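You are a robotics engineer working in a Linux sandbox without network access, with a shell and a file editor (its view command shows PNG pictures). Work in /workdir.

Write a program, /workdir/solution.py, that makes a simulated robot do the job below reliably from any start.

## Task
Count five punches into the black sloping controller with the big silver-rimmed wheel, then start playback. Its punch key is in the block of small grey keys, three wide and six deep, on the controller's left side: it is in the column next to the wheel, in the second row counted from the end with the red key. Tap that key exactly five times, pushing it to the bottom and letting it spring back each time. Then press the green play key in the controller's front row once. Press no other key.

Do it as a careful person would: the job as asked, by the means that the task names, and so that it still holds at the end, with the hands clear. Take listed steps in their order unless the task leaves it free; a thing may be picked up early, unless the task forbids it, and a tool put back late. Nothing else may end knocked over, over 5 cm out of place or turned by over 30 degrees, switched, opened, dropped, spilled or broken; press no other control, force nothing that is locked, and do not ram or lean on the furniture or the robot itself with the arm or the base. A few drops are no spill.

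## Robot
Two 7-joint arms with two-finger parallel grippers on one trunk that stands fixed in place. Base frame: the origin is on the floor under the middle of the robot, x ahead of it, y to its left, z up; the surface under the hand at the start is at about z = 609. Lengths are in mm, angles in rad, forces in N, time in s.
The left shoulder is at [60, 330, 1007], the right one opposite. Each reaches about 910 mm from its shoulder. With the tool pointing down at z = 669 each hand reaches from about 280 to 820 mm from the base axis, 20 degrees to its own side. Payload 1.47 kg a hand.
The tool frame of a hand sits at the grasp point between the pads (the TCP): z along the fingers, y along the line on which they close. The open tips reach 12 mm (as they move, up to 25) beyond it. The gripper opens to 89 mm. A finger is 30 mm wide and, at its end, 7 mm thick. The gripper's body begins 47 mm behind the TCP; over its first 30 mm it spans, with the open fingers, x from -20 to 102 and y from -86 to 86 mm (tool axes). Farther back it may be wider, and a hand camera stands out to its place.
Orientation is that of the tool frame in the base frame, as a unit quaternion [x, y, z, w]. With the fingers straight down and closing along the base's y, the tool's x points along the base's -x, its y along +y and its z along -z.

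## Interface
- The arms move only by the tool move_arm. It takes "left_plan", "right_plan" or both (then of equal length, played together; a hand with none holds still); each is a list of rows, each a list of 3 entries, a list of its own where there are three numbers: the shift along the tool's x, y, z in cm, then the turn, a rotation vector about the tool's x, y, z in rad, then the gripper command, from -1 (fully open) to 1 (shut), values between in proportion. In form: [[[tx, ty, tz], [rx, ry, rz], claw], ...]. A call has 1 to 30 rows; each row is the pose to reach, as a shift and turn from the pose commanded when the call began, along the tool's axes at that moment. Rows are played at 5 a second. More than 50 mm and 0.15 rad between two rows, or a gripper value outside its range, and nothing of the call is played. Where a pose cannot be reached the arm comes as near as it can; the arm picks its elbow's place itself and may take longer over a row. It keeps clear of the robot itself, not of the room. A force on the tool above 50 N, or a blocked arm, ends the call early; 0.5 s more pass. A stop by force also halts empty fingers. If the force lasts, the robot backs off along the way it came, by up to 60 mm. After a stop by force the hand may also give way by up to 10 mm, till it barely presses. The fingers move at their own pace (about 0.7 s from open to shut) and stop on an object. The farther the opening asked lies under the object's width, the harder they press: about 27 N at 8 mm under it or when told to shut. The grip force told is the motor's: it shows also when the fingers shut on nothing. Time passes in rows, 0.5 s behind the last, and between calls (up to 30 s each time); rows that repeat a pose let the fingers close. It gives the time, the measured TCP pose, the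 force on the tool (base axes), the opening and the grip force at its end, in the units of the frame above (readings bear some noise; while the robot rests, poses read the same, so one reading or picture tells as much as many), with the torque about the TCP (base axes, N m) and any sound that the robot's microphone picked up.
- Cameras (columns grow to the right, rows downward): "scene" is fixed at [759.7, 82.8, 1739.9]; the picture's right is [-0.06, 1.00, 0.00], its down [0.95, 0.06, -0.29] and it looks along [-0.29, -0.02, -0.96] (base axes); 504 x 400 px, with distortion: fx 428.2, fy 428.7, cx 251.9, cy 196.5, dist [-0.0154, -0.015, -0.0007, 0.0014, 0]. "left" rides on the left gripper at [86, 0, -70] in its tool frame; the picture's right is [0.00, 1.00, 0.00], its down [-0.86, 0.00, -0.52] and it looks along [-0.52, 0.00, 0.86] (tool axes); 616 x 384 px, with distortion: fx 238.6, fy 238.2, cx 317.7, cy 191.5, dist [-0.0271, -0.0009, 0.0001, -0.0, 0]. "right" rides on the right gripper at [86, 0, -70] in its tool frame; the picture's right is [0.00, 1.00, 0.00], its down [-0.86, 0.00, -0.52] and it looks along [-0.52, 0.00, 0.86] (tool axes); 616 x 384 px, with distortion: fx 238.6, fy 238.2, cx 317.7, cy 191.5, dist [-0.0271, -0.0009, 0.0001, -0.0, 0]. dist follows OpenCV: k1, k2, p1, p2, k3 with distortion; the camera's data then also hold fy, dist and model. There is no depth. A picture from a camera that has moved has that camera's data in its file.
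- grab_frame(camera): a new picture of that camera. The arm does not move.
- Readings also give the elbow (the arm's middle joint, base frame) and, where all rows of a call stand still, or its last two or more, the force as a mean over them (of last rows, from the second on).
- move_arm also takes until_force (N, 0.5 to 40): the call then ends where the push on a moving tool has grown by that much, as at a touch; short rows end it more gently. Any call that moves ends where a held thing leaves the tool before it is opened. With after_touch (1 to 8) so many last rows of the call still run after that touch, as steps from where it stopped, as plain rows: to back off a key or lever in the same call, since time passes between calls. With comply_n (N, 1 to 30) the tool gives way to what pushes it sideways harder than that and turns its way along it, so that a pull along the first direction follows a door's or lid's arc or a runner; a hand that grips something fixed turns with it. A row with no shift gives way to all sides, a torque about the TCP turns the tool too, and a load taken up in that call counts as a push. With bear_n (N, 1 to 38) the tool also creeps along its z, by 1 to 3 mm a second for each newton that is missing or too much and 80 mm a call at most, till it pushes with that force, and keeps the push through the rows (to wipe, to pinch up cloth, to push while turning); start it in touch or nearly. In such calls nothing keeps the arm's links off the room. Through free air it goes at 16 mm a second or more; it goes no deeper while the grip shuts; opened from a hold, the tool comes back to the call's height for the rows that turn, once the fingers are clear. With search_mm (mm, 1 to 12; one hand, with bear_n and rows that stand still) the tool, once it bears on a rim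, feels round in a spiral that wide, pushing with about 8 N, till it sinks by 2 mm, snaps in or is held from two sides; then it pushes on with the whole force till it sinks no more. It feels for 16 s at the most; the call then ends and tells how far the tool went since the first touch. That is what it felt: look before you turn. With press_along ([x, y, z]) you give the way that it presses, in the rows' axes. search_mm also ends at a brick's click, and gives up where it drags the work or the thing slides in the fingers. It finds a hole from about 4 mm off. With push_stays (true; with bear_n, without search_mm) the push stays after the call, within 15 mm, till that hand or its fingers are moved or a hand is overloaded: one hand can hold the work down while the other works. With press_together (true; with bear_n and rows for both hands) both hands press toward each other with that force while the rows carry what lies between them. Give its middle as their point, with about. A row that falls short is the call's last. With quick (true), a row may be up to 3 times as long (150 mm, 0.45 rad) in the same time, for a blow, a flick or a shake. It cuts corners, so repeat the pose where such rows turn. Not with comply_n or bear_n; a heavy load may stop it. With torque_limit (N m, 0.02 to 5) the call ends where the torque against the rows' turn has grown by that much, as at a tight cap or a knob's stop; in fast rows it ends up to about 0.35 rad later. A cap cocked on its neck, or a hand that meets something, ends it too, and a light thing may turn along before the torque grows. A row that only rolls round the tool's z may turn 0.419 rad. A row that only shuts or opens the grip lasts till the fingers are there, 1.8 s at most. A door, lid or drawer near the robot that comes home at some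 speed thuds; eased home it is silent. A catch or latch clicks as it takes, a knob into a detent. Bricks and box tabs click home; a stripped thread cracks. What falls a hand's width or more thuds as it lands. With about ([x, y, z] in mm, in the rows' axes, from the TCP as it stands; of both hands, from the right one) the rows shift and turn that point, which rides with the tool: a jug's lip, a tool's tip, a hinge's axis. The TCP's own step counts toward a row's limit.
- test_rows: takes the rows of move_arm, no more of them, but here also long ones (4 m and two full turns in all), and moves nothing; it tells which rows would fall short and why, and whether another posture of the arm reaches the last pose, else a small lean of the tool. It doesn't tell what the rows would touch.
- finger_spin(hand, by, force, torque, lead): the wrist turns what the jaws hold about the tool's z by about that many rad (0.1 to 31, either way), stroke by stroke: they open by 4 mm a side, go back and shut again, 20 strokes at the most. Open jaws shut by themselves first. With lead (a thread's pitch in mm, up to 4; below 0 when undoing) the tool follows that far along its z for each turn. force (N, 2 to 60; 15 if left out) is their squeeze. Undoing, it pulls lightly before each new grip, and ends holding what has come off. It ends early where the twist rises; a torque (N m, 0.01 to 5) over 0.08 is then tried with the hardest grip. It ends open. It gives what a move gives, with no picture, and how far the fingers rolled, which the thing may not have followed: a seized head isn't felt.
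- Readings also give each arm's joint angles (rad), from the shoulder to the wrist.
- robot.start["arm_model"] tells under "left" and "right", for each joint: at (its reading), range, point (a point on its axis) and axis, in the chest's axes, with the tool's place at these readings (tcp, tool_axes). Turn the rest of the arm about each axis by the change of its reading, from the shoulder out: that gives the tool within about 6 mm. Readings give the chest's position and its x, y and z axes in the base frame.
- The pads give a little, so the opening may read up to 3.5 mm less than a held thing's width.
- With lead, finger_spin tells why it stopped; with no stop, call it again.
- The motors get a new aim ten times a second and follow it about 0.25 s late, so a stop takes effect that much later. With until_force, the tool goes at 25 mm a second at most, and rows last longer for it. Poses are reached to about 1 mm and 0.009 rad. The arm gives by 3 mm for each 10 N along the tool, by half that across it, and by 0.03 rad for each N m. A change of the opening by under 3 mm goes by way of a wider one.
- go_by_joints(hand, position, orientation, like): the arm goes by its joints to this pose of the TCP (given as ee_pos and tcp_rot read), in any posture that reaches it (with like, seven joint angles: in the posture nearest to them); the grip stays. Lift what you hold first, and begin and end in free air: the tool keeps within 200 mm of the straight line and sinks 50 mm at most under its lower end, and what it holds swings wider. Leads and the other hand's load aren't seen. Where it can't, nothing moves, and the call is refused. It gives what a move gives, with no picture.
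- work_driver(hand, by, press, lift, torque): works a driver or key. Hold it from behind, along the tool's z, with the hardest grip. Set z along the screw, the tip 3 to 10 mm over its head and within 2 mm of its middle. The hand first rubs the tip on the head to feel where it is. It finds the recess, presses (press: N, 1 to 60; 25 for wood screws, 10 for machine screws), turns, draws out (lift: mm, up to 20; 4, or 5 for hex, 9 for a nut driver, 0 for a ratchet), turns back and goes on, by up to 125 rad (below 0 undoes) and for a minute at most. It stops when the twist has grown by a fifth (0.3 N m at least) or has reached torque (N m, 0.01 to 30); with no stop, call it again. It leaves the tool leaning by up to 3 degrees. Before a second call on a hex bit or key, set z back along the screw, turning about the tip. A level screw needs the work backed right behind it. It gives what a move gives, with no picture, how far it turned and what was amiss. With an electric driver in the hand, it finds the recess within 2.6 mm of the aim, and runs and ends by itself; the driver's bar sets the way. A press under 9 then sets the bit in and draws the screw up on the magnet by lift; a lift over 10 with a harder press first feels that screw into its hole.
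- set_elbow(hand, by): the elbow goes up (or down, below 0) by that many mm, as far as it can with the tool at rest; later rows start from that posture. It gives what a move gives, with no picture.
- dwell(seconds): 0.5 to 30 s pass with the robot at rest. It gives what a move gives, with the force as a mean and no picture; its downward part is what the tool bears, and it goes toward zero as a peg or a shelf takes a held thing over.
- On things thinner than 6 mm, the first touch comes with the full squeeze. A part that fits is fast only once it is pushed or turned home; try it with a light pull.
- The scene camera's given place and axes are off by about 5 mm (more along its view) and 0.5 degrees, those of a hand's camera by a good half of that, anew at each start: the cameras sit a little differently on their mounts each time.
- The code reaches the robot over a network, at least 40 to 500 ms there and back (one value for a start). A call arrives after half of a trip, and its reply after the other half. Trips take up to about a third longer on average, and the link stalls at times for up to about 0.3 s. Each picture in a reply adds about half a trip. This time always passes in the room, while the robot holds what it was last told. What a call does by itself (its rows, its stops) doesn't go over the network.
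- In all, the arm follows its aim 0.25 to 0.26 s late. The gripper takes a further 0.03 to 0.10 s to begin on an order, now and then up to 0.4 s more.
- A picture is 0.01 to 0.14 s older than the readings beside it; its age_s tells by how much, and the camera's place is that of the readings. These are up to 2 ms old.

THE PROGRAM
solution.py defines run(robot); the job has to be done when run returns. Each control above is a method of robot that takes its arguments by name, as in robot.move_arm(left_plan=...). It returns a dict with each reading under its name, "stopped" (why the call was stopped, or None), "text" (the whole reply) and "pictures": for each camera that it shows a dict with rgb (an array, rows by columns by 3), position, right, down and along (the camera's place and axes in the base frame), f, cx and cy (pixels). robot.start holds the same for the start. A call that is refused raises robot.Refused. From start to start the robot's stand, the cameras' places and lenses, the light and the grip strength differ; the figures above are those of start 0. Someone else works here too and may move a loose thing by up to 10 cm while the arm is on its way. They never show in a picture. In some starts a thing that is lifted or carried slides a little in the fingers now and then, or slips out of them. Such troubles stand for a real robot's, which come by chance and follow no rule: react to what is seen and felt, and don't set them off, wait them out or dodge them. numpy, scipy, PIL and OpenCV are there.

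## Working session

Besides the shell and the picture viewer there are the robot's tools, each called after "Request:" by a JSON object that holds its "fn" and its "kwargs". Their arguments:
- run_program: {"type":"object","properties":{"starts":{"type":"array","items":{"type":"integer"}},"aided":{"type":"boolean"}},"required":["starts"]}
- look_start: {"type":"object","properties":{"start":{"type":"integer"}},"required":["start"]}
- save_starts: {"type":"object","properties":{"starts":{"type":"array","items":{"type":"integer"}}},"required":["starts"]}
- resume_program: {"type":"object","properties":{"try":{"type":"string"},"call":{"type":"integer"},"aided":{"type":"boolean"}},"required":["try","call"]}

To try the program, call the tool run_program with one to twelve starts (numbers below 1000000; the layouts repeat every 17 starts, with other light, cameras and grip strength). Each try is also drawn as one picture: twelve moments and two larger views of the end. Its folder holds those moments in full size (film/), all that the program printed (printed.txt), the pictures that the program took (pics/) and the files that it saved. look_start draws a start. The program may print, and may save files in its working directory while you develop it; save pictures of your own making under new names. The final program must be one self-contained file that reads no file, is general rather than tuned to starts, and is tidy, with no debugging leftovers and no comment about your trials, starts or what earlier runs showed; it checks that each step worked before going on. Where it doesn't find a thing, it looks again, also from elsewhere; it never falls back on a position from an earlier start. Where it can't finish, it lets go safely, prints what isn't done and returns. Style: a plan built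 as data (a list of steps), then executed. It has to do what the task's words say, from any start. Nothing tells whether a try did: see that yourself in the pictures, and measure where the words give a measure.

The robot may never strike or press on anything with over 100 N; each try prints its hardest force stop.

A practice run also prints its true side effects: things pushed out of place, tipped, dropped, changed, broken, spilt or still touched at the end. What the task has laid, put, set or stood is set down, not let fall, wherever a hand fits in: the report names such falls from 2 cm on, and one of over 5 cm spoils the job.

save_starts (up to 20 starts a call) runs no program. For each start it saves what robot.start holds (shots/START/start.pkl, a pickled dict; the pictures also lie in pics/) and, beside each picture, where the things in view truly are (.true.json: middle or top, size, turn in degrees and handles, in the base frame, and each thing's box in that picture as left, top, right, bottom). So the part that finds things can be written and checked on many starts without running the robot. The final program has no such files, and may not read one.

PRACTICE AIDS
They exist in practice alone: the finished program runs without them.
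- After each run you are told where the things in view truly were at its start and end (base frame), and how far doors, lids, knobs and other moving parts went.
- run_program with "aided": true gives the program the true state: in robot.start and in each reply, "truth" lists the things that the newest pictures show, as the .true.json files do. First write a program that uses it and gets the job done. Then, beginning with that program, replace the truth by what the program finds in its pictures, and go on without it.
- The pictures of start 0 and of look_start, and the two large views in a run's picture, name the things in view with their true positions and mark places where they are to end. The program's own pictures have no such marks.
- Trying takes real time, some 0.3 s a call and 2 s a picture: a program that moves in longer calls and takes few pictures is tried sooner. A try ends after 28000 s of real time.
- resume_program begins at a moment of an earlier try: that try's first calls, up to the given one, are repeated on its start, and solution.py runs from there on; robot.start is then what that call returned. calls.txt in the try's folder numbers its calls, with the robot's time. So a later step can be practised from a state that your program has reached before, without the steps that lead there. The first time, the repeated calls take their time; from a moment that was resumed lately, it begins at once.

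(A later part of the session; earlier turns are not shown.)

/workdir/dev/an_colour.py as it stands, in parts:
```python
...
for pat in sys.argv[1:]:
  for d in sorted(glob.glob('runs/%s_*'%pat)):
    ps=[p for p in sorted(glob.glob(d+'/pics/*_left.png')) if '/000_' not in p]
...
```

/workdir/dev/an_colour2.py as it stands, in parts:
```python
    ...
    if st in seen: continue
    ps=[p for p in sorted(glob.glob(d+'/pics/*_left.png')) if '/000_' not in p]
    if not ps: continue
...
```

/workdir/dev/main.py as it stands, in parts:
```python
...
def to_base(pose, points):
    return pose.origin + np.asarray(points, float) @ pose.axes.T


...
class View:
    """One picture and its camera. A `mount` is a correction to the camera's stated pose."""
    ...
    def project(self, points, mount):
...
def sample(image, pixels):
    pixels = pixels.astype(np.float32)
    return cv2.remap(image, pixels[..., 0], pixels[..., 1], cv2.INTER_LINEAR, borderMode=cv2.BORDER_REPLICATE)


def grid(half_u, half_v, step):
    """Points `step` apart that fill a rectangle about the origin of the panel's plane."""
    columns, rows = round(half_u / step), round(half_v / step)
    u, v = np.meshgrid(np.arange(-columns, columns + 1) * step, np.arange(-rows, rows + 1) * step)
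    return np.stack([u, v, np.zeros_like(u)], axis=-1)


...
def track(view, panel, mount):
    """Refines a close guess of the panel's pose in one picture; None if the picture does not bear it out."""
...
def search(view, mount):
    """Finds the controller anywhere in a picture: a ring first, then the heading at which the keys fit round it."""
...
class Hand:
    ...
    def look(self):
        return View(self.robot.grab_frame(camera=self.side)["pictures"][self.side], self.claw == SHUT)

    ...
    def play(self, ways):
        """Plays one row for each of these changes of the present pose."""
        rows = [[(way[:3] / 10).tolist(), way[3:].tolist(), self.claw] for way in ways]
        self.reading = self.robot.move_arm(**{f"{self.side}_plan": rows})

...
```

Request:
{"fn": "run_program", "kwargs": {"starts": [101,202,303,404,505,606,707,808,909,1010,1111,1212], "aided": false}}

```text
start 101: the program ran to its end; ended at 67 s after 64 calls; force stops 0; side effects: none; picture: runs/038_start101/film.png
truly, at the start (base frame, mm): play key middle [731.0, -59.0, 847.0], slid to -0.0 (shut 0.0, open 2.0); space key middle [620.0, -280.0, 789.0], slid to -0.0 (shut 0.0, open 2.0); alt key middle [620.0, -209.0, 789.0], slid to -0.0 (shut 0.0, open 2.0); meta key middle [621.0, -183.0, 789.0], slid to -0.0 (shut 0.0, open 2.0); letter v key middle [640.0, -253.0, 791.0], slid to -0.0 (shut 0.0, open 2.0); letter b key middle [640.0, -271.0, 791.0], slid to -0.0 (shut 0.0, open 2.0); letter c key middle [640.0, -234.0, 791.0], slid to -0.0 (shut 0.0, open 2.0); letter n key middle [640.0, -290.0, 791.0], slid to -0.0 (shut 0.0, open 2.0); alt key middle [619.0, -350.0, 789.0], slid to -0.0 (shut 0.0, open 2.0); letter x key middle [640.0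, -215.0, 791.0], slid to -0.0 (shut 0.0, open 2.0); letter m key middle [639.0, -309.0, 791.0], slid to -0.0 (shut 0.0, open 2.0); ctrl key middle [621.0, -157.0, 789.0], slid to -0.0 (shut 0.0, open 2.0); letter z key middle [641.0, -196.0, 791.0], slid to -0.0 (shut 0.0, open 2.0); comma key middle [639.0, -328.0, 791.0], slid to -0.0 (shut 0.0, open 2.0); menu key middle [619.0, -376.0, 789.0], slid to -0.0 (shut 0.0, open 2.0); letter g key middle [658.0, -262.0, 793.0], slid to -0.0 (shut 0.0, open 2.0)
truly, at the end (base frame, mm): punch key middle [764.0, -25.0, 861.0], slid to -0.0 (shut 0.0, open 2.0); play key middle [732.0, -59.0, 847.0], slid to -0.0 (shut 0.0, open 2.0); stop key middle [725.0, -34.0, 847.0], slid to -0.0 (shut 0.0, open 2.0); rewind key middle [739.0, -83.0, 847.0], slid to -0.0 (shut 0.0, open 2.0); record key middle [718.0, -10.0, 847.0], slid to -0.0 (shut 0.0, open 2.0); controller shift key middle [750.0, -29.0, 856.0], slid to -0.0 (shut 0.0, open 2.0); forward key middle [746.0, -108.0, 847.0], slid to -0.0 (shut 0.0, open 2.0); replace key middle [745.0, -13.0, 856.0], slid to -0.0 (shut 0.0, open 2.0); drop key middle [741.0, 2.0, 856.0], slid to -0.0 (shut 0.0, open 2.0); jog wheel middle [787.0, -71.0, 870.0], turned to -0.0 degrees (shut 0.0, open 360.0); nudge key middle [760.0, -9.0, 861.0], slid to -0.0 (shut 0.0, open 2.0); trim key middle [755.0, 6.0, 861.0], slid to -0.0 (shut 0.0, open 2.0); touch key middle [779.0, -20.0, 867.0], slid to -0.0 (shut 0.0, open 2.0); write key middle [774.0, -5.0, 867.0], slid to -0.0 (shut 0.0, open 2.0); read key middle [770.0, 10.0, 867.0], slid to -0.0 (shut 0.0, open 2.0); solo key middle [793.0, -16.0, 872.0], slid to -0.0 (shut 0.0, open 2.0)
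truly, parts that move: play key slides from 0 (shut) to 2 (open) mm: -0 at the start, -0 to 1.5 on the way, -0 at the end; space key slides from 0 (shut) to 2 (open) mm: -0 at the start, -0 to -0 on the way, -0 at the end; alt key slides from 0 (shut) to 2 (open) mm: -0 at the start, -0 to -0 on the way, -0 at the end; meta key slides from 0 (shut) to 2 (open) mm: -0 at the start, -0 to -0 on the way, -0 at the end; letter v key slides from 0 (shut) to 2 (open) mm: -0 at the start, -0 to -0 on the way, -0 at the end; letter b key slides from 0 (shut) to 2 (open) mm: -0 at the start, -0 to -0 on the way, -0 at the end; letter c key slides from 0 (shut) to 2 (open) mm: -0 at the start, -0 to -0 on the way, -0 at the end; letter n key slides from 0 (shut) to 2 (open) mm: -0 at the start, -0 to -0 on the way, -0 at the end
Done: 5 punches counted and playback started.

start 202: the program ran to its end; ended at 77 s after 57 calls; force stops 0; side effects: none; picture: runs/038_start202/film.png
truly, at the start (base frame, mm): punch key middle [764.0, 25.0, 861.0], slid to -0.0 (shut 0.0, open 2.0); play key middle [731.0, -9.0, 847.0], slid to -0.0 (shut 0.0, open 2.0); space key middle [620.0, -230.0, 789.0], slid to -0.0 (shut 0.0, open 2.0); alt key middle [621.0, -159.0, 789.0], slid to -0.0 (shut 0.0, open 2.0); meta key middle [621.0, -133.0, 789.0], slid to -0.0 (shut 0.0, open 2.0); letter v key middle [640.0, -203.0, 791.0], slid to -0.0 (shut 0.0, open 2.0); letter b key middle [640.0, -221.0, 791.0], slid to -0.0 (shut 0.0, open 2.0); letter c key middle [640.0, -184.0, 791.0], slid to -0.0 (shut 0.0, open 2.0); letter n key middle [640.0, -240.0, 791.0], slid to -0.0 (shut 0.0, open 2.0); alt key middle [619.0, -300.0, 789.0], slid to -0.0 (shut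 0.0, open 2.0); letter x key middle [640.0, -165.0, 791.0], slid to -0.0 (shut 0.0, open 2.0); ctrl key middle [621.0, -107.0, 789.0], slid to -0.0 (shut 0.0, open 2.0); letter m key middle [639.0, -259.0, 791.0], slid to -0.0 (shut 0.0, open 2.0); letter z key middle [641.0, -146.0, 791.0], slid to -0.0 (shut 0.0, open 2.0); comma key middle [639.0, -278.0, 791.0], slid to -0.0 (shut 0.0, open 2.0); menu key middle [619.0, -326.0, 789.0], slid to -0.0 (shut 0.0, open 2.0)
truly, at the end (base frame, mm): punch key middle [764.0, 26.0, 861.0], slid to -0.0 (shut 0.0, open 2.0); play key middle [732.0, -9.0, 847.0], slid to -0.0 (shut 0.0, open 2.0); stop key middle [725.0, 16.0, 847.0], slid to -0.0 (shut 0.0, open 2.0); rewind key middle [739.0, -33.0, 847.0], slid to -0.0 (shut 0.0, open 2.0); record key middle [718.0, 40.0, 847.0], slid to -0.0 (shut 0.0, open 2.0); controller shift key middle [750.0, 21.0, 856.0], slid to -0.0 (shut 0.0, open 2.0); forward key middle [746.0, -58.0, 847.0], slid to -0.0 (shut 0.0, open 2.0); replace key middle [745.0, 37.0, 856.0], slid to -0.0 (shut 0.0, open 2.0); drop key middle [741.0, 52.0, 856.0], slid to -0.0 (shut 0.0, open 2.0); jog wheel middle [787.0, -21.0, 870.0], turned to -0.0 degrees (shut 0.0, open 360.0); nudge key middle [760.0, 41.0, 861.0], slid to -0.0 (shut 0.0, open 2.0); trim key middle [755.0, 56.0, 861.0], slid to -0.0 (shut 0.0, open 2.0); touch key middle [779.0, 30.0, 867.0], slid to -0.0 (shut 0.0, open 2.0); write key middle [774.0, 45.0, 867.0], slid to -0.0 (shut 0.0, open 2.0); read key middle [770.0, 60.0, 867.0], slid to -0.0 (shut 0.0, open 2.0); solo key middle [793.0, 34.0, 872.0], slid to -0.0 (shut 0.0, open 2.0)
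truly, parts that move: punch key slides from 0 (shut) to 2 (open) mm: -0 at the start, -0 to 1.5 on the way, -0 at the end; play key slides from 0 (shut) to 2 (open) mm: -0 at the start, -0 to 1.5 on the way, -0 at the end; space key slides from 0 (shut) to 2 (open) mm: -0 at the start, -0 to -0 on the way, -0 at the end; alt key slides from 0 (shut) to 2 (open) mm: -0 at the start, -0 to -0 on the way, -0 at the end; meta key slides from 0 (shut) to 2 (open) mm: -0 at the start, -0 to -0 on the way, -0 at the end; letter v key slides from 0 (shut) to 2 (open) mm: -0 at the start, -0 to -0 on the way, -0 at the end; letter b key slides from 0 (shut) to 2 (open) mm: -0 at the start, -0 to -0 on the way, -0 at the end; letter c key slides from 0 (shut) to 2 (open) mm: -0 at the start, -0 to -0 on the way, -0 at the end
Done: 5 punches counted and playback started.

start 303: the program ran to its end; ended at 73 s after 60 calls; force stops 0; side effects: none; picture: runs/038_start303/film.png
truly, at the start (base frame, mm): punch key middle [763.0, -24.0, 861.0], slid to -0.0 (shut 0.0, open 2.0); play key middle [731.0, -59.0, 847.0], slid to -0.0 (shut 0.0, open 2.0); trackpad middle [635.0, 149.0, 784.0], turned -87.0 degrees; record key middle [717.0, -10.0, 847.0], slid to -0.0 (shut 0.0, open 2.0); c two piano key middle [488.0, 103.0, 670.0], turned to -0.0 degrees (shut 0.0, open 3.0); c sharp two piano key middle [523.0, 91.0, 678.0], turned to -0.0 degrees (shut 0.0, open 3.0); synth power switch middle [613.0, 160.0, 702.0], turned to 14.0 degrees (shut -14.0, open 14.0); d two piano key middle [487.0, 78.0, 670.0], turned to -0.0 degrees (shut 0.0, open 3.0); drop key middle [740.0, 2.0, 856.0], slid to -0.0 (shut 0.0, open 2.0); d sharp two piano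 key middle [523.0, 64.0, 678.0], turned to -0.0 degrees (shut 0.0, open 3.0); e two piano key middle [488.0, 52.0, 670.0], turned to -0.0 degrees (shut 0.0, open 3.0); trim key middle [755.0, 6.0, 861.0], slid to -0.0 (shut 0.0, open 2.0); stop key middle [724.0, -34.0, 847.0], slid to -0.0 (shut 0.0, open 2.0); replace key middle [745.0, -13.0, 856.0], slid to -0.0 (shut 0.0, open 2.0); f two piano key middle [487.0, 33.0, 670.0], turned to -0.0 degrees (shut 0.0, open 3.0); f sharp two piano key middle [523.0, 22.0, 678.0], turned to -0.0 degrees (shut 0.0, open 3.0)
truly, at the end (base frame, mm): punch key middle [764.0, -24.0, 861.0], slid to -0.0 (shut 0.0, open 2.0); play key middle [732.0, -59.0, 847.0], slid to -0.0 (shut 0.0, open 2.0); stop key middle [725.0, -34.0, 847.0], slid to -0.0 (shut 0.0, open 2.0); rewind key middle [739.0, -83.0, 847.0], slid to -0.0 (shut 0.0, open 2.0); record key middle [718.0, -10.0, 847.0], slid to -0.0 (shut 0.0, open 2.0); controller shift key middle [750.0, -29.0, 856.0], slid to -0.0 (shut 0.0, open 2.0); forward key middle [746.0, -108.0, 847.0], slid to -0.0 (shut 0.0, open 2.0); replace key middle [745.0, -13.0, 856.0], slid to -0.0 (shut 0.0, open 2.0); drop key middle [741.0, 2.0, 856.0], slid to -0.0 (shut 0.0, open 2.0); jog wheel middle [787.0, -71.0, 870.0], turned to -0.0 degrees (shut 0.0, open 360.0); nudge key middle [760.0, -9.0, 861.0], slid to -0.0 (shut 0.0, open 2.0); trim key middle [755.0, 6.0, 861.0], slid to -0.0 (shut 0.0, open 2.0); touch key middle [779.0, -20.0, 867.0], slid to -0.0 (shut 0.0, open 2.0); write key middle [774.0, -5.0, 867.0], slid to -0.0 (shut 0.0, open 2.0); read key middle [770.0, 11.0, 867.0], slid to -0.0 (shut 0.0, open 2.0); solo key middle [793.0, -16.0, 872.0], slid to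 -0.0 (shut 0.0, open 2.0)
truly, parts that move: punch key slides from 0 (shut) to 2 (open) mm: -0 at the start, -0 to 1.5 on the way, -0 at the end; play key slides from 0 (shut) to 2 (open) mm: -0 at the start, -0 to 1.5 on the way, -0 at the end; record key slides from 0 (shut) to 2 (open) mm: -0 at the start, -0 to -0 on the way, -0 at the end; c two piano key turns from 0 (shut) to 3 (open) degrees: -0 at the start, -0 to -0 on the way, -0 at the end; c sharp two piano key turns from 0 (shut) to 3 (open) degrees: -0 at the start, -0 to -0 on the way, -0 at the end; synth power switch turns from -14 (shut) to 14 (open) degrees: 14 at the start, 14 to 14 on the way, 14 at the end; d two piano key turns from 0 (shut) to 3 (open) degrees: -0 at the start, -0 to -0 on the way, -0 at the end; drop key slides from 0 (shut) to 2 (open) mm: -0 at the start, -0 to -0 on the way, -0 at the end
Done: 5 punches counted and playback started.

start 404: the program ran to its end; ended at 68 s after 61 calls; force stops 0; side effects: none; picture: runs/038_start404/film.png
truly, at the start (base frame, mm): punch key middle [763.0, 26.0, 861.0], slid to -0.0 (shut 0.0, open 2.0); play key middle [731.0, -9.0, 847.0], slid to -0.0 (shut 0.0, open 2.0); trackpad middle [635.0, 199.0, 784.0], turned -87.0 degrees; record key middle [717.0, 40.0, 847.0], slid to -0.0 (shut 0.0, open 2.0); alt key middle [621.0, -159.0, 789.0], slid to -0.0 (shut 0.0, open 2.0); meta key middle [621.0, -133.0, 789.0], slid to -0.0 (shut 0.0, open 2.0); d two piano key middle [487.0, 128.0, 670.0], turned to -0.0 degrees (shut 0.0, open 3.0); ctrl key middle [621.0, -107.0, 789.0], slid to -0.0 (shut 0.0, open 2.0); e two piano key middle [488.0, 102.0, 670.0], turned to -0.0 degrees (shut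 0.0, open 3.0); stop key middle [724.0, 16.0, 847.0], slid to -0.0 (shut 0.0, open 2.0); c two piano key middle [488.0, 153.0, 670.0], turned to -0.0 degrees (shut 0.0, open 3.0); f two piano key middle [487.0, 83.0, 670.0], turned to -0.0 degrees (shut 0.0, open 3.0); d sharp two piano key middle [523.0, 114.0, 678.0], turned to -0.0 degrees (shut 0.0, open 3.0); c sharp two piano key middle [523.0, 141.0, 678.0], turned to -0.0 degrees (shut 0.0, open 3.0); space key middle [620.0, -229.0, 789.0], slid to -0.0 (shut 0.0, open 2.0); g two piano key middle [486.0, 58.0, 670.0], turned to -0.0 degrees (shut 0.0, open 3.0)
truly, at the end (base frame, mm): punch key middle [764.0, 26.0, 861.0], slid to -0.0 (shut 0.0, open 2.0); play key middle [732.0, -9.0, 847.0], slid to -0.0 (shut 0.0, open 2.0); stop key middle [725.0, 16.0, 847.0], slid to -0.0 (shut 0.0, open 2.0); rewind key middle [739.0, -33.0, 847.0], slid to -0.0 (shut 0.0, open 2.0); record key middle [717.0, 40.0, 847.0], slid to -0.0 (shut 0.0, open 2.0); controller shift key middle [749.0, 21.0, 856.0], slid to -0.0 (shut 0.0, open 2.0); forward key middle [746.0, -58.0, 847.0], slid to -0.0 (shut 0.0, open 2.0); replace key middle [745.0, 37.0, 856.0], slid to -0.0 (shut 0.0, open 2.0); drop key middle [741.0, 52.0, 856.0], slid to -0.0 (shut 0.0, open 2.0); jog wheel middle [787.0, -21.0, 870.0], turned to -0.0 degrees (shut 0.0, open 360.0); nudge key middle [760.0, 41.0, 861.0], slid to -0.0 (shut 0.0, open 2.0); trim key middle [755.0, 56.0, 861.0], slid to -0.0 (shut 0.0, open 2.0); touch key middle [779.0, 30.0, 867.0], slid to -0.0 (shut 0.0, open 2.0); write key middle [774.0, 45.0, 867.0], slid to -0.0 (shut 0.0, open 2.0); read key middle [770.0, 61.0, 867.0], slid to -0.0 (shut 0.0, open 2.0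); solo key middle [793.0, 34.0, 872.0], slid to -0.0 (shut 0.0, open 2.0)
truly, parts that move: punch key slides from 0 (shut) to 2 (open) mm: -0 at the start, -0 to 1.5 on the way, -0 at the end; play key slides from 0 (shut) to 2 (open) mm: -0 at the start, -0 to 1.5 on the way, -0 at the end; record key slides from 0 (shut) to 2 (open) mm: -0 at the start, -0 to -0 on the way, -0 at the end; alt key slides from 0 (shut) to 2 (open) mm: -0 at the start, -0 to -0 on the way, -0 at the end; meta key slides from 0 (shut) to 2 (open) mm: -0 at the start, -0 to -0 on the way, -0 at the end; d two piano key turns from 0 (shut) to 3 (open) degrees: -0 at the start, -0 to -0 on the way, -0 at the end; ctrl key slides from 0 (shut) to 2 (open) mm: -0 at the start, -0 to -0 on the way, -0 at the end; e two piano key turns from 0 (shut) to 3 (open) degrees: -0 at the start, -0 to -0 on the way, -0 at the end
Done: 5 punches counted and playback started.

start 505: the program ran to its end; ended at 70 s after 63 calls; force stops 0; side effects: none; picture: runs/038_start505/film.png
truly, at the start (base frame, mm): play key middle [781.0, -9.0, 847.0], slid to -0.0 (shut 0.0, open 2.0); space key middle [670.0, -230.0, 789.0], slid to -0.0 (shut 0.0, open 2.0); alt key middle [671.0, -159.0, 789.0], slid to -0.0 (shut 0.0, open 2.0); meta key middle [671.0, -133.0, 789.0], slid to -0.0 (shut 0.0, open 2.0); alt key middle [669.0, -300.0, 789.0], slid to -0.0 (shut 0.0, open 2.0); letter v key middle [690.0, -203.0, 791.0], slid to -0.0 (shut 0.0, open 2.0); letter b key middle [690.0, -221.0, 791.0], slid to -0.0 (shut 0.0, open 2.0); ctrl key middle [671.0, -107.0, 789.0], slid to -0.0 (shut 0.0, open 2.0); letter c key middle [690.0, -184.0, 791.0], slid to -0.0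 (shut 0.0, open 2.0); letter n key middle [690.0, -240.0, 791.0], slid to -0.0 (shut 0.0, open 2.0); letter x key middle [690.0, -165.0, 791.0], slid to -0.0 (shut 0.0, open 2.0); letter m key middle [689.0, -259.0, 791.0], slid to -0.0 (shut 0.0, open 2.0); letter z key middle [691.0, -146.0, 791.0], slid to -0.0 (shut 0.0, open 2.0); menu key middle [669.0, -326.0, 789.0], slid to -0.0 (shut 0.0, open 2.0); comma key middle [689.0, -278.0, 791.0], slid to -0.0 (shut 0.0, open 2.0); full stop key middle [689.0, -297.0, 791.0], slid to -0.0 (shut 0.0, open 2.0)
truly, at the end (base frame, mm): punch key middle [814.0, 26.0, 861.0], slid to -0.0 (shut 0.0, open 2.0); play key middle [782.0, -9.0, 847.0], slid to -0.0 (shut 0.0, open 2.0); stop key middle [775.0, 16.0, 847.0], slid to -0.0 (shut 0.0, open 2.0); rewind key middle [789.0, -33.0, 847.0], slid to -0.0 (shut 0.0, open 2.0); record key middle [768.0, 40.0, 847.0], slid to -0.0 (shut 0.0, open 2.0); controller shift key middle [800.0, 21.0, 856.0], slid to -0.0 (shut 0.0, open 2.0); forward key middle [796.0, -58.0, 847.0], slid to -0.0 (shut 0.0, open 2.0); replace key middle [795.0, 37.0, 856.0], slid to -0.0 (shut 0.0, open 2.0); drop key middle [791.0, 52.0, 856.0], slid to -0.0 (shut 0.0, open 2.0); jog wheel middle [837.0, -21.0, 870.0], turned to -0.0 degrees (shut 0.0, open 360.0); nudge key middle [810.0, 41.0, 861.0], slid to -0.0 (shut 0.0, open 2.0); trim key middle [805.0, 56.0, 861.0], slid to -0.0 (shut 0.0, open 2.0); touch key middle [829.0, 30.0, 867.0], slid to -0.0 (shut 0.0, open 2.0); write key middle [824.0, 45.0, 867.0], slid to -0.0 (shut 0.0, open 2.0); read key middle [820.0, 60.0, 867.0], slid to -0.0 (shut 0.0, open 2.0); solo key middle [843.0, 34.0, 872.0], slid to -0.0 (shut 0.0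, open 2.0)
truly, parts that move: play key slides from 0 (shut) to 2 (open) mm: -0 at the start, -0 to 1.5 on the way, -0 at the end; space key slides from 0 (shut) to 2 (open) mm: -0 at the start, -0 to -0 on the way, -0 at the end; alt key slides from 0 (shut) to 2 (open) mm: -0 at the start, -0 to -0 on the way, -0 at the end; meta key slides from 0 (shut) to 2 (open) mm: -0 at the start, -0 to -0 on the way, -0 at the end; letter v key slides from 0 (shut) to 2 (open) mm: -0 at the start, -0 to -0 on the way, -0 at the end; letter b key slides from 0 (shut) to 2 (open) mm: -0 at the start, -0 to -0 on the way, -0 at the end; ctrl key slides from 0 (shut) to 2 (open) mm: -0 at the start, -0 to -0 on the way, -0 at the end; letter c key slides from 0 (shut) to 2 (open) mm: -0 at the start, -0 to -0 on the way, -0 at the end
Done: 5 punches counted and playback started.

start 606: the program ran to its end; ended at 77 s after 67 calls; force stops 0; side effects: none; picture: runs/038_start606/film.png
truly, at the start (base frame, mm): punch key middle [763.0, -25.0, 861.0], slid to -0.0 (shut 0.0, open 2.0); play key middle [731.0, -59.0, 847.0], slid to -0.0 (shut 0.0, open 2.0); trackpad middle [635.0, 149.0, 784.0], turned -87.0 degrees; alt key middle [620.0, -209.0, 789.0], slid to -0.0 (shut 0.0, open 2.0); meta key middle [621.0, -183.0, 789.0], slid to -0.0 (shut 0.0, open 2.0); ctrl key middle [621.0, -157.0, 789.0], slid to -0.0 (shut 0.0, open 2.0); space key middle [620.0, -280.0, 789.0], slid to -0.0 (shut 0.0, open 2.0); letter x key middle [640.0, -215.0, 791.0], slid to -0.0 (shut 0.0, open 2.0); letter z key middle [641.0, -196.0, 791.0], slid to -0.0 (shut 0.0, open 2.0); letter c key middle [640.0, -234.0, 791.0], slid to -0.0 (shut 0.0,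 open 2.0); letter v key middle [640.0, -253.0, 791.0], slid to -0.0 (shut 0.0, open 2.0); shift key middle [641.0, -165.0, 791.0], slid to -0.0 (shut 0.0, open 2.0); letter b key middle [640.0, -271.0, 791.0], slid to -0.0 (shut 0.0, open 2.0); letter n key middle [640.0, -290.0, 791.0], slid to -0.0 (shut 0.0, open 2.0); letter s key middle [659.0, -206.0, 793.0], slid to -0.0 (shut 0.0, open 2.0); letter d key middle [658.0, -225.0, 793.0], slid to -0.0 (shut 0.0, open 2.0)
truly, at the end (base frame, mm): punch key middle [764.0, -25.0, 861.0], slid to -0.0 (shut 0.0, open 2.0); play key middle [732.0, -59.0, 847.0], slid to -0.0 (shut 0.0, open 2.0); stop key middle [725.0, -34.0, 847.0], slid to -0.0 (shut 0.0, open 2.0); rewind key middle [739.0, -83.0, 847.0], slid to -0.0 (shut 0.0, open 2.0); record key middle [718.0, -10.0, 847.0], slid to -0.0 (shut 0.0, open 2.0); controller shift key middle [750.0, -29.0, 856.0], slid to -0.0 (shut 0.0, open 2.0); forward key middle [746.0, -108.0, 847.0], slid to -0.0 (shut 0.0, open 2.0); replace key middle [745.0, -13.0, 856.0], slid to -0.0 (shut 0.0, open 2.0); drop key middle [741.0, 2.0, 856.0], slid to -0.0 (shut 0.0, open 2.0); jog wheel middle [787.0, -71.0, 870.0], turned to -0.0 degrees (shut 0.0, open 360.0); nudge key middle [760.0, -9.0, 861.0], slid to -0.0 (shut 0.0, open 2.0); trim key middle [755.0, 6.0, 861.0], slid to -0.0 (shut 0.0, open 2.0); touch key middle [779.0, -20.0, 867.0], slid to -0.0 (shut 0.0, open 2.0); write key middle [774.0, -5.0, 867.0], slid to -0.0 (shut 0.0, open 2.0); read key middle [770.0, 10.0, 867.0], slid to -0.0 (shut 0.0, open 2.0); solo key middle [793.0, -16.0, 872.0], slid to -0.0 (shut 0.0, open 2.0)
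truly, parts that move: punch key slides from 0 (shut) to 2 (open) mm: -0 at the start, -0 to 1.5 on the way, -0 at the end; play key slides from 0 (shut) to 2 (open) mm: -0 at the start, -0 to 1.5 on the way, -0 at the end; alt key slides from 0 (shut) to 2 (open) mm: -0 at the start, -0 to -0 on the way, -0 at the end; meta key slides from 0 (shut) to 2 (open) mm: -0 at the start, -0 to -0 on the way, -0 at the end; ctrl key slides from 0 (shut) to 2 (open) mm: -0 at the start, -0 to -0 on the way, -0 at the end; space key slides from 0 (shut) to 2 (open) mm: -0 at the start, -0 to -0 on the way, -0 at the end; letter x key slides from 0 (shut) to 2 (open) mm: -0 at the start, -0 to -0 on the way, -0 at the end; letter z key slides from 0 (shut) to 2 (open) mm: -0 at the start, -0 to -0 on the way, -0 at the end
Done: 5 punches counted and playback started.

start 707: the program ran to its end; ended at 88 s after 64 calls; force stops 0; side effects: none; picture: runs/038_start707/film.png
truly, at the start (base frame, mm): punch key middle [764.0, 25.0, 861.0], slid to -0.0 (shut 0.0, open 2.0); play key middle [731.0, -9.0, 847.0], slid to -0.0 (shut 0.0, open 2.0); meta key middle [621.0, -133.0, 789.0], slid to -0.0 (shut 0.0, open 2.0); alt key middle [621.0, -159.0, 789.0], slid to -0.0 (shut 0.0, open 2.0); ctrl key middle [621.0, -107.0, 789.0], slid to -0.0 (shut 0.0, open 2.0); space key middle [620.0, -230.0, 789.0], slid to -0.0 (shut 0.0, open 2.0); letter z key middle [641.0, -146.0, 791.0], slid to -0.0 (shut 0.0, open 2.0); shift key middle [641.0, -115.0, 791.0], slid to -0.0 (shut 0.0, open 2.0); letter x key middle [640.0, -165.0, 791.0], slid to -0.0 (shut 0.0, open 2.0); letter c key middle [640.0, -184.0, 791.0], slid to -0.0 (shut 0.0, open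 2.0); letter v key middle [640.0, -203.0, 791.0], slid to -0.0 (shut 0.0, open 2.0); letter b key middle [640.0, -221.0, 791.0], slid to -0.0 (shut 0.0, open 2.0); trackpad middle [635.0, 199.0, 784.0], turned -87.0 degrees; letter a key middle [659.0, -137.0, 793.0], slid to -0.0 (shut 0.0, open 2.0); letter s key middle [659.0, -156.0, 793.0], slid to -0.0 (shut 0.0, open 2.0); caps key middle [659.0, -111.0, 793.0], slid to -0.0 (shut 0.0, open 2.0)
truly, at the end (base frame, mm): punch key middle [764.0, 25.0, 861.0], slid to -0.0 (shut 0.0, open 2.0); play key middle [732.0, -9.0, 847.0], slid to -0.0 (shut 0.0, open 2.0); stop key middle [725.0, 16.0, 847.0], slid to -0.0 (shut 0.0, open 2.0); rewind key middle [739.0, -33.0, 847.0], slid to -0.0 (shut 0.0, open 2.0); record key middle [718.0, 40.0, 847.0], slid to -0.0 (shut 0.0, open 2.0); controller shift key middle [750.0, 21.0, 856.0], slid to -0.0 (shut 0.0, open 2.0); forward key middle [746.0, -58.0, 847.0], slid to -0.0 (shut 0.0, open 2.0); replace key middle [745.0, 37.0, 856.0], slid to -0.0 (shut 0.0, open 2.0); drop key middle [741.0, 52.0, 856.0], slid to -0.0 (shut 0.0, open 2.0); jog wheel middle [787.0, -21.0, 870.0], turned to -0.0 degrees (shut 0.0, open 360.0); nudge key middle [760.0, 41.0, 861.0], slid to -0.0 (shut 0.0, open 2.0); trim key middle [755.0, 56.0, 861.0], slid to -0.0 (shut 0.0, open 2.0); touch key middle [779.0, 30.0, 867.0], slid to -0.0 (shut 0.0, open 2.0); write key middle [774.0, 45.0, 867.0], slid to -0.0 (shut 0.0, open 2.0); read key middle [770.0, 60.0, 867.0], slid to -0.0 (shut 0.0, open 2.0); solo key middle [793.0, 34.0, 872.0], slid to -0.0 (shut 0.0, open 2.0)
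truly, parts that move: punch key slides from 0 (shut) to 2 (open) mm: -0 at the start, -0 to 1.5 on the way, -0 at the end; play key slides from 0 (shut) to 2 (open) mm: -0 at the start, -0 to 1.5 on the way, -0 at the end; meta key slides from 0 (shut) to 2 (open) mm: -0 at the start, -0 to -0 on the way, -0 at the end; alt key slides from 0 (shut) to 2 (open) mm: -0 at the start, -0 to -0 on the way, -0 at the end; ctrl key slides from 0 (shut) to 2 (open) mm: -0 at the start, -0 to -0 on the way, -0 at the end; space key slides from 0 (shut) to 2 (open) mm: -0 at the start, -0 to -0 on the way, -0 at the end; letter z key slides from 0 (shut) to 2 (open) mm: -0 at the start, -0 to -0 on the way, -0 at the end; shift key slides from 0 (shut) to 2 (open) mm: -0 at the start, -0 to -0 on the way, -0 at the end
Done: 5 punches counted and playback started.

start 808: the program ran to its end; ended at 84 s after 67 calls; force stops 0; side effects: none; picture: runs/038_start808/film.png
truly, at the start (base frame, mm): play key middle [781.0, -9.0, 847.0], slid to -0.0 (shut 0.0, open 2.0); alt key middle [671.0, -159.0, 789.0], slid to -0.0 (shut 0.0, open 2.0); space key middle [670.0, -230.0, 789.0], slid to -0.0 (shut 0.0, open 2.0); meta key middle [671.0, -133.0, 789.0], slid to -0.0 (shut 0.0, open 2.0); ctrl key middle [671.0, -107.0, 789.0], slid to -0.0 (shut 0.0, open 2.0); letter c key middle [690.0, -184.0, 791.0], slid to -0.0 (shut 0.0, open 2.0); letter v key middle [690.0, -203.0, 791.0], slid to -0.0 (shut 0.0, open 2.0); letter x key middle [690.0, -165.0, 791.0], slid to -0.0 (shut 0.0, open 2.0); letter b key middle [690.0, -221.0, 791.0], slid to -0.0 (shut 0.0, open 2.0); letter z key middle [691.0, -146.0, 791.0], slid to -0.0 (shut 0.0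, open 2.0); letter n key middle [690.0, -240.0, 791.0], slid to -0.0 (shut 0.0, open 2.0); alt key middle [669.0, -300.0, 789.0], slid to -0.0 (shut 0.0, open 2.0); letter m key middle [689.0, -259.0, 791.0], slid to -0.0 (shut 0.0, open 2.0); shift key middle [691.0, -115.0, 791.0], slid to -0.0 (shut 0.0, open 2.0); comma key middle [689.0, -278.0, 791.0], slid to -0.0 (shut 0.0, open 2.0); letter f key middle [708.0, -193.0, 793.0], slid to -0.0 (shut 0.0, open 2.0)
truly, at the end (base frame, mm): punch key middle [814.0, 25.0, 861.0], slid to -0.0 (shut 0.0, open 2.0); play key middle [782.0, -9.0, 847.0], slid to -0.0 (shut 0.0, open 2.0); stop key middle [775.0, 16.0, 847.0], slid to -0.0 (shut 0.0, open 2.0); rewind key middle [789.0, -33.0, 847.0], slid to -0.0 (shut 0.0, open 2.0); record key middle [768.0, 40.0, 847.0], slid to -0.0 (shut 0.0, open 2.0); controller shift key middle [800.0, 21.0, 856.0], slid to -0.0 (shut 0.0, open 2.0); forward key middle [796.0, -58.0, 847.0], slid to -0.0 (shut 0.0, open 2.0); replace key middle [795.0, 37.0, 856.0], slid to -0.0 (shut 0.0, open 2.0); drop key middle [791.0, 52.0, 856.0], slid to -0.0 (shut 0.0, open 2.0); jog wheel middle [837.0, -21.0, 870.0], turned to -0.0 degrees (shut 0.0, open 360.0); nudge key middle [810.0, 41.0, 861.0], slid to -0.0 (shut 0.0, open 2.0); trim key middle [805.0, 56.0, 861.0], slid to -0.0 (shut 0.0, open 2.0); touch key middle [829.0, 30.0, 867.0], slid to -0.0 (shut 0.0, open 2.0); write key middle [824.0, 45.0, 867.0], slid to -0.0 (shut 0.0, open 2.0); read key middle [820.0, 60.0, 867.0], slid to -0.0 (shut 0.0, open 2.0); solo key middle [843.0, 34.0, 872.0], slid to -0.0 (shut 0.0, open 2.0)
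truly, parts that move: play key slides from 0 (shut) to 2 (open) mm: -0 at the start, -0 to 1.5 on the way, -0 at the end; alt key slides from 0 (shut) to 2 (open) mm: -0 at the start, -0 to -0 on the way, -0 at the end; space key slides from 0 (shut) to 2 (open) mm: -0 at the start, -0 to -0 on the way, -0 at the end; meta key slides from 0 (shut) to 2 (open) mm: -0 at the start, -0 to -0 on the way, -0 at the end; ctrl key slides from 0 (shut) to 2 (open) mm: -0 at the start, -0 to -0 on the way, -0 at the end; letter c key slides from 0 (shut) to 2 (open) mm: -0 at the start, -0 to -0 on the way, -0 at the end; letter v key slides from 0 (shut) to 2 (open) mm: -0 at the start, -0 to -0 on the way, -0 at the end; letter x key slides from 0 (shut) to 2 (open) mm: -0 at the start, -0 to -0 on the way, -0 at the end
Done: 5 punches counted and playback started.

start 909: the program ran to its end; ended at 88 s after 66 calls; force stops 0; side effects: none; picture: runs/038_start909/film.png
truly, at the start (base frame, mm): play key middle [731.0, -59.0, 847.0], slid to -0.0 (shut 0.0, open 2.0); space key middle [620.0, -280.0, 789.0], slid to -0.0 (shut 0.0, open 2.0); alt key middle [620.0, -209.0, 789.0], slid to -0.0 (shut 0.0, open 2.0); meta key middle [621.0, -183.0, 789.0], slid to -0.0 (shut 0.0, open 2.0); ctrl key middle [621.0, -157.0, 789.0], slid to -0.0 (shut 0.0, open 2.0); letter v key middle [640.0, -253.0, 791.0], slid to -0.0 (shut 0.0, open 2.0); letter c key middle [640.0, -234.0, 791.0], slid to -0.0 (shut 0.0, open 2.0); letter b key middle [640.0, -271.0, 791.0], slid to -0.0 (shut 0.0, open 2.0); letter x key middle [640.0, -215.0, 791.0], slid to -0.0 (shut 0.0, open 2.0); letter n key middle [640.0, -290.0, 791.0], slid to -0.0 (shut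 0.0, open 2.0); alt key middle [619.0, -350.0, 789.0], slid to -0.0 (shut 0.0, open 2.0); letter z key middle [641.0, -196.0, 791.0], slid to -0.0 (shut 0.0, open 2.0); letter m key middle [639.0, -309.0, 791.0], slid to -0.0 (shut 0.0, open 2.0); comma key middle [639.0, -328.0, 791.0], slid to -0.0 (shut 0.0, open 2.0); shift key middle [641.0, -165.0, 791.0], slid to -0.0 (shut 0.0, open 2.0); menu key middle [619.0, -376.0, 789.0], slid to -0.0 (shut 0.0, open 2.0)
truly, at the end (base frame, mm): punch key middle [764.0, -25.0, 861.0], slid to -0.0 (shut 0.0, open 2.0); play key middle [732.0, -59.0, 847.0], slid to -0.0 (shut 0.0, open 2.0); stop key middle [725.0, -34.0, 847.0], slid to -0.0 (shut 0.0, open 2.0); rewind key middle [739.0, -83.0, 847.0], slid to -0.0 (shut 0.0, open 2.0); record key middle [718.0, -10.0, 847.0], slid to -0.0 (shut 0.0, open 2.0); controller shift key middle [750.0, -29.0, 856.0], slid to -0.0 (shut 0.0, open 2.0); forward key middle [746.0, -108.0, 847.0], slid to -0.0 (shut 0.0, open 2.0); replace key middle [745.0, -13.0, 856.0], slid to -0.0 (shut 0.0, open 2.0); drop key middle [741.0, 2.0, 856.0], slid to -0.0 (shut 0.0, open 2.0); jog wheel middle [787.0, -71.0, 870.0], turned to -0.0 degrees (shut 0.0, open 360.0); nudge key middle [760.0, -9.0, 861.0], slid to -0.0 (shut 0.0, open 2.0); trim key middle [755.0, 6.0, 861.0], slid to -0.0 (shut 0.0, open 2.0); touch key middle [779.0, -20.0, 867.0], slid to -0.0 (shut 0.0, open 2.0); write key middle [774.0, -5.0, 867.0], slid to -0.0 (shut 0.0, open 2.0); read key middle [770.0, 10.0, 867.0], slid to -0.0 (shut 0.0, open 2.0); solo key middle [793.0, -16.0, 872.0], slid to -0.0 (shut 0.0, open 2.0)
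truly, parts that move: play key slides from 0 (shut) to 2 (open) mm: -0 at the start, -0 to 1.5 on the way, -0 at the end; space key slides from 0 (shut) to 2 (open) mm: -0 at the start, -0 to -0 on the way, -0 at the end; alt key slides from 0 (shut) to 2 (open) mm: -0 at the start, -0 to -0 on the way, -0 at the end; meta key slides from 0 (shut) to 2 (open) mm: -0 at the start, -0 to -0 on the way, -0 at the end; ctrl key slides from 0 (shut) to 2 (open) mm: -0 at the start, -0 to -0 on the way, -0 at the end; letter v key slides from 0 (shut) to 2 (open) mm: -0 at the start, -0 to -0 on the way, -0 at the end; letter c key slides from 0 (shut) to 2 (open) mm: -0 at the start, -0 to -0 on the way, -0 at the end; letter b key slides from 0 (shut) to 2 (open) mm: -0 at the start, -0 to -0 on the way, -0 at the end
Done: 5 punches counted and playback started.

start 1010: the program ran to its end; ended at 70 s after 66 calls; force stops 0; side effects: none; picture: runs/038_start1010/film.png
truly, at the start (base frame, mm): punch key middle [764.0, 25.0, 861.0], slid to -0.0 (shut 0.0, open 2.0); play key middle [731.0, -9.0, 847.0], slid to -0.0 (shut 0.0, open 2.0); alt key middle [621.0, -159.0, 789.0], slid to -0.0 (shut 0.0, open 2.0); space key middle [620.0, -230.0, 789.0], slid to -0.0 (shut 0.0, open 2.0); meta key middle [621.0, -133.0, 789.0], slid to -0.0 (shut 0.0, open 2.0); ctrl key middle [621.0, -107.0, 789.0], slid to -0.0 (shut 0.0, open 2.0); letter c key middle [640.0, -184.0, 791.0], slid to -0.0 (shut 0.0, open 2.0); letter v key middle [640.0, -203.0, 791.0], slid to -0.0 (shut 0.0, open 2.0); letter x key middle [640.0, -165.0, 791.0], slid to -0.0 (shut 0.0, open 2.0); letter b key middle [640.0, -221.0, 791.0], slid to -0.0 (shut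 0.0, open 2.0); letter z key middle [641.0, -146.0, 791.0], slid to -0.0 (shut 0.0, open 2.0); letter n key middle [640.0, -240.0, 791.0], slid to -0.0 (shut 0.0, open 2.0); letter m key middle [639.0, -259.0, 791.0], slid to -0.0 (shut 0.0, open 2.0); shift key middle [641.0, -115.0, 791.0], slid to -0.0 (shut 0.0, open 2.0); alt key middle [619.0, -300.0, 789.0], slid to -0.0 (shut 0.0, open 2.0); letter f key middle [658.0, -193.0, 793.0], slid to -0.0 (shut 0.0, open 2.0)
truly, at the end (base frame, mm): punch key middle [764.0, 26.0, 861.0], slid to -0.0 (shut 0.0, open 2.0); play key middle [732.0, -9.0, 847.0], slid to -0.0 (shut 0.0, open 2.0); stop key middle [725.0, 16.0, 847.0], slid to -0.0 (shut 0.0, open 2.0); rewind key middle [739.0, -33.0, 847.0], slid to -0.0 (shut 0.0, open 2.0); record key middle [718.0, 40.0, 847.0], slid to -0.0 (shut 0.0, open 2.0); controller shift key middle [750.0, 21.0, 856.0], slid to -0.0 (shut 0.0, open 2.0); forward key middle [746.0, -58.0, 847.0], slid to -0.0 (shut 0.0, open 2.0); replace key middle [745.0, 37.0, 856.0], slid to -0.0 (shut 0.0, open 2.0); drop key middle [741.0, 52.0, 856.0], slid to -0.0 (shut 0.0, open 2.0); jog wheel middle [787.0, -21.0, 870.0], turned to -0.0 degrees (shut 0.0, open 360.0); nudge key middle [760.0, 41.0, 861.0], slid to -0.0 (shut 0.0, open 2.0); trim key middle [755.0, 56.0, 861.0], slid to -0.0 (shut 0.0, open 2.0); touch key middle [779.0, 30.0, 867.0], slid to -0.0 (shut 0.0, open 2.0); write key middle [774.0, 45.0, 867.0], slid to -0.0 (shut 0.0, open 2.0); read key middle [770.0, 60.0, 867.0], slid to -0.0 (shut 0.0, open 2.0); solo key middle [793.0, 34.0, 872.0], slid to -0.0 (shut 0.0, open 2.0)
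truly, parts that move: punch key slides from 0 (shut) to 2 (open) mm: -0 at the start, -0 to 1.5 on the way, -0 at the end; play key slides from 0 (shut) to 2 (open) mm: -0 at the start, -0 to 1.5 on the way, -0 at the end; alt key slides from 0 (shut) to 2 (open) mm: -0 at the start, -0 to -0 on the way, -0 at the end; space key slides from 0 (shut) to 2 (open) mm: -0 at the start, -0 to -0 on the way, -0 at the end; meta key slides from 0 (shut) to 2 (open) mm: -0 at the start, -0 to -0 on the way, -0 at the end; ctrl key slides from 0 (shut) to 2 (open) mm: -0 at the start, -0 to -0 on the way, -0 at the end; letter c key slides from 0 (shut) to 2 (open) mm: -0 at the start, -0 to -0 on the way, -0 at the end; letter v key slides from 0 (shut) to 2 (open) mm: -0 at the start, -0 to -0 on the way, -0 at the end
Done: 5 punches counted and playback started.

start 1111: the program ran to its end; ended at 76 s after 71 calls; force stops 0; side effects: none; picture: runs/038_start1111/film.png
truly, at the start (base frame, mm): play key middle [781.0, -9.0, 847.0], slid to -0.0 (shut 0.0, open 2.0); trackpad middle [685.0, 199.0, 784.0], turned -87.0 degrees; c two piano key middle [538.0, 153.0, 670.0], turned to -0.0 degrees (shut 0.0, open 3.0); d two piano key middle [537.0, 128.0, 670.0], turned to -0.0 degrees (shut 0.0, open 3.0); c sharp two piano key middle [573.0, 141.0, 678.0], turned to -0.0 degrees (shut 0.0, open 3.0)
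truly, at the end (base frame, mm): punch key middle [814.0, 25.0, 861.0], slid to -0.0 (shut 0.0, open 2.0); play key middle [782.0, -9.0, 847.0], slid to -0.0 (shut 0.0, open 2.0); stop key middle [775.0, 16.0, 847.0], slid to -0.0 (shut 0.0, open 2.0); rewind key middle [789.0, -33.0, 847.0], slid to -0.0 (shut 0.0, open 2.0); record key middle [768.0, 40.0, 847.0], slid to -0.0 (shut 0.0, open 2.0); controller shift key middle [800.0, 21.0, 856.0], slid to -0.0 (shut 0.0, open 2.0); forward key middle [796.0, -58.0, 847.0], slid to -0.0 (shut 0.0, open 2.0); replace key middle [795.0, 37.0, 856.0], slid to -0.0 (shut 0.0, open 2.0); drop key middle [791.0, 52.0, 856.0], slid to -0.0 (shut 0.0, open 2.0); jog wheel middle [837.0, -21.0, 870.0], turned to -0.0 degrees (shut 0.0, open 360.0); nudge key middle [810.0, 41.0, 861.0], slid to -0.0 (shut 0.0, open 2.0); trim key middle [805.0, 56.0, 861.0], slid to -0.0 (shut 0.0, open 2.0); touch key middle [829.0, 30.0, 867.0], slid to -0.0 (shut 0.0, open 2.0); write key middle [824.0, 45.0, 867.0], slid to -0.0 (shut 0.0, open 2.0); read key middle [820.0, 60.0, 867.0], slid to -0.0 (shut 0.0, open 2.0); solo key middle [843.0, 34.0, 872.0], slid to -0.0 (shut 0.0, open 2.0)
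truly, parts that move: play key slides from 0 (shut) to 2 (open) mm: -0 at the start, -0 to 1.5 on the way, -0 at the end; c two piano key turns from 0 (shut) to 3 (open) degrees: -0 at the start, -0 to -0 on the way, -0 at the end; d two piano key turns from 0 (shut) to 3 (open) degrees: -0 at the start, -0 to -0 on the way, -0 at the end; c sharp two piano key turns from 0 (shut) to 3 (open) degrees: -0 at the start, -0 to -0 on the way, -0 at the end; stop key slides from 0 (shut) to 2 (open) mm: -0 at the start, -0 to -0 on the way, -0 at the end; rewind key slides from 0 (shut) to 2 (open) mm: -0 at the start, -0 to -0 on the way, -0 at the end; record key slides from 0 (shut) to 2 (open) mm: -0 at the start, -0 to -0 on the way, -0 at the end; forward key slides from 0 (shut) to 2 (open) mm: -0 at the start, -0 to -0 on the way, -0 at the end
Done: 5 punches counted and playback started.

start 1212: the program ran to its end; ended at 70 s after 62 calls; force stops 0; side effects: none; picture: runs/038_start1212/film.png
truly, at the start (base frame, mm): punch key middle [763.0, -24.0, 861.0], slid to -0.0 (shut 0.0, open 2.0); play key middle [731.0, -59.0, 847.0], slid to -0.0 (shut 0.0, open 2.0); trackpad middle [635.0, 149.0, 784.0], turned -87.0 degrees; record key middle [717.0, -10.0, 847.0], slid to -0.0 (shut 0.0, open 2.0); drop key middle [740.0, 2.0, 856.0], slid to -0.0 (shut 0.0, open 2.0); c sharp two piano key middle [523.0, 91.0, 678.0], turned to -0.0 degrees (shut 0.0, open 3.0); c two piano key middle [488.0, 103.0, 670.0], turned to -0.0 degrees (shut 0.0, open 3.0); d two piano key middle [487.0, 78.0, 670.0], turned to -0.0 degrees (shut 0.0, open 3.0); d sharp two piano key middle [523.0, 64.0, 678.0], turned to -0.0 degrees (shut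 0.0, open 3.0); stop key middle [724.0, -34.0, 847.0], slid to -0.0 (shut 0.0, open 2.0); trim key middle [755.0, 6.0, 861.0], slid to -0.0 (shut 0.0, open 2.0); synth power switch middle [613.0, 160.0, 702.0], turned to 14.0 degrees (shut -14.0, open 14.0); replace key middle [745.0, -13.0, 856.0], slid to -0.0 (shut 0.0, open 2.0); e two piano key middle [488.0, 52.0, 670.0], turned to -0.0 degrees (shut 0.0, open 3.0); f two piano key middle [487.0, 33.0, 670.0], turned to -0.0 degrees (shut 0.0, open 3.0); read key middle [769.0, 11.0, 867.0], slid to -0.0 (shut 0.0, open 2.0)
truly, at the end (base frame, mm): punch key middle [764.0, -24.0, 861.0], slid to -0.0 (shut 0.0, open 2.0); play key middle [732.0, -59.0, 847.0], slid to -0.0 (shut 0.0, open 2.0); stop key middle [725.0, -34.0, 847.0], slid to -0.0 (shut 0.0, open 2.0); rewind key middle [739.0, -83.0, 847.0], slid to -0.0 (shut 0.0, open 2.0); record key middle [718.0, -10.0, 847.0], slid to -0.0 (shut 0.0, open 2.0); controller shift key middle [750.0, -29.0, 856.0], slid to -0.0 (shut 0.0, open 2.0); forward key middle [746.0, -108.0, 847.0], slid to -0.0 (shut 0.0, open 2.0); replace key middle [745.0, -13.0, 856.0], slid to -0.0 (shut 0.0, open 2.0); drop key middle [741.0, 2.0, 856.0], slid to -0.0 (shut 0.0, open 2.0); jog wheel middle [787.0, -71.0, 870.0], turned to -0.0 degrees (shut 0.0, open 360.0); nudge key middle [760.0, -9.0, 861.0], slid to -0.0 (shut 0.0, open 2.0); trim key middle [755.0, 6.0, 861.0], slid to -0.0 (shut 0.0, open 2.0); touch key middle [779.0, -20.0, 867.0], slid to -0.0 (shut 0.0, open 2.0); write key middle [774.0, -5.0, 867.0], slid to -0.0 (shut 0.0, open 2.0); read key middle [770.0, 11.0, 867.0], slid to -0.0 (shut 0.0, open 2.0); solo key middle [793.0, -16.0, 872.0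], slid to -0.0 (shut 0.0, open 2.0)
truly, parts that move: punch key slides from 0 (shut) to 2 (open) mm: -0 at the start, -0 to 1.5 on the way, -0 at the end; play key slides from 0 (shut) to 2 (open) mm: -0 at the start, -0 to 1.5 on the way, -0 at the end; record key slides from 0 (shut) to 2 (open) mm: -0 at the start, -0 to -0 on the way, -0 at the end; drop key slides from 0 (shut) to 2 (open) mm: -0 at the start, -0 to -0 on the way, -0 at the end; c sharp two piano key turns from 0 (shut) to 3 (open) degrees: -0 at the start, -0 to -0 on the way, -0 at the end; c two piano key turns from 0 (shut) to 3 (open) degrees: -0 at the start, -0 to -0 on the way, -0 at the end; d two piano key turns from 0 (shut) to 3 (open) degrees: -0 at the start, -0 to -0 on the way, -0 at the end; d sharp two piano key turns from 0 (shut) to 3 (open) degrees: -0 at the start, -0 to -0 on the way, -0 at the end
Done: 5 punches counted and playback started.
```

```bash
cd /workdir; cat runs/038_start101/calls.txt | awk '{printf "%s:%s ",$1,substr($4,1,4)}'; echo; ls runs/038_start101/pics/*left.png | xargs -n1 basename | tr '\n' ' '; echo
cat > dev/verify.py <<'EOF'
import sys,glob,json,numpy as np,cv2
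from PIL import Image
sys.path.insert(0,'dev'); import main as M
def load(p):
    d=json.load(open(p[:-4]+'.json')); d['rgb']=np.array(Image.open(p).convert('RGB')); return M.View(d,True)
def rect(v,panel,cu,cv_,hu,hv,step):
    pts=M.to_base(panel,np.array([cu,cv_,0])+M.grid(hu,hv,step))
    return np.clip(M.sample(v.rgb,v.project(pts,M.NO_MOUNT))[::-1]*1.5,0,255).astype(np.uint8)
rows=[]
for d in sorted(glob.glob('runs/%s_*'%sys.argv[1]),key=lambda x:int(x.split('start')[-1])):
    calls=[l.split()[3] for l in open(d+'/calls.txt')]
    ps=[p for p in sorted(glob.glob(d+'/pics/*_left.png')) if '/000_' not in p]
    grabs=[i for i,c in enumerate(calls) if c=='grab_frame']
    assert len(ps)==len(grabs),(len(ps),len(grabs))
    first=M.search(load(ps[0]),M.NO_MOUNT); last=M.search(load(ps[-1]),M.NO_MOUNT)
    pre=[p for p,i in zip(ps,grabs) if calls[i+1:i+3]==['move_arm','move_arm']]
    tiles=[]
    for p in pre:
        v=load(p); s=M.track(v,last.panel,M.NO_MOUNT)
        tiles.append(cv2.resize(rect(v,s.panel,5,-15,50,45,0.5),(130,117),interpolation=cv2.INTER_AREA))
    print(d,'strokes',len(pre))
    for s in (first,last): tiles.append(cv2.resize(rect(s.view,s.panel,30,25,75,80,0.5),(110,117),interpolation=cv2.INTER_AREA))
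    row=np.hstack(tiles); row=np.ascontiguousarray(np.pad(row,((0,2),(50,max(0,1000-row.shape[1])),(0,0)))[:,:1050])
    cv2.putText(row,d.split('start')[-1],(2,60),0,0.5,(255,255,0),1); rows.append(row)
Image.fromarray(np.vstack(rows)).save('dev/verify_%s.png'%sys.argv[1])
EOF
python dev/verify.py 038
```

```text
1:move 2:move 3:go_b 4:move 5:grab 6:move 7:grab 8:move 9:grab 10:move 11:grab 12:move 13:grab 14:grab 15:move 16:set_ 17:set_ 18:set_ 19:grab 20:move 21:grab 22:move 23:grab 24:move 25:move 26:grab 27:move 28:grab 29:move 30:move 31:grab 32:move 33:grab 34:move 35:move 36:grab 37:move 38:grab 39:move 40:grab 41:move 42:move 43:grab 44:move 45:grab 46:move 47:grab 48:move 49:move 50:grab 51:move 52:move 53:grab 54:move 55:grab 56:move 57:grab 58:move 59:grab 60:move 61:move 62:move 63:move 64:grab 
000_left.png 006_left.png 008_left.png 011_left.png 013_left.png 016_left.png 017_left.png 023_left.png 025_left.png 027_left.png 031_left.png 033_left.png 036_left.png 039_left.png 042_left.png 044_left.png 047_left.png 050_left.png 052_left.png 055_left.png 058_left.png 062_left.png 064_left.png 066_left.png 069_left.png 075_left.png 
runs/038_start101 strokes 7
runs/038_start202 strokes 7
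runs/038_start303 strokes 7
runs/038_start404 strokes 7
runs/038_start505 strokes 7
runs/038_start606 strokes 7
runs/038_start707 strokes 7
runs/038_start808 strokes 7
runs/038_start909 strokes 7
runs/038_start1010 strokes 7
runs/038_start1111 strokes 7
runs/038_start1212 strokes 7
```

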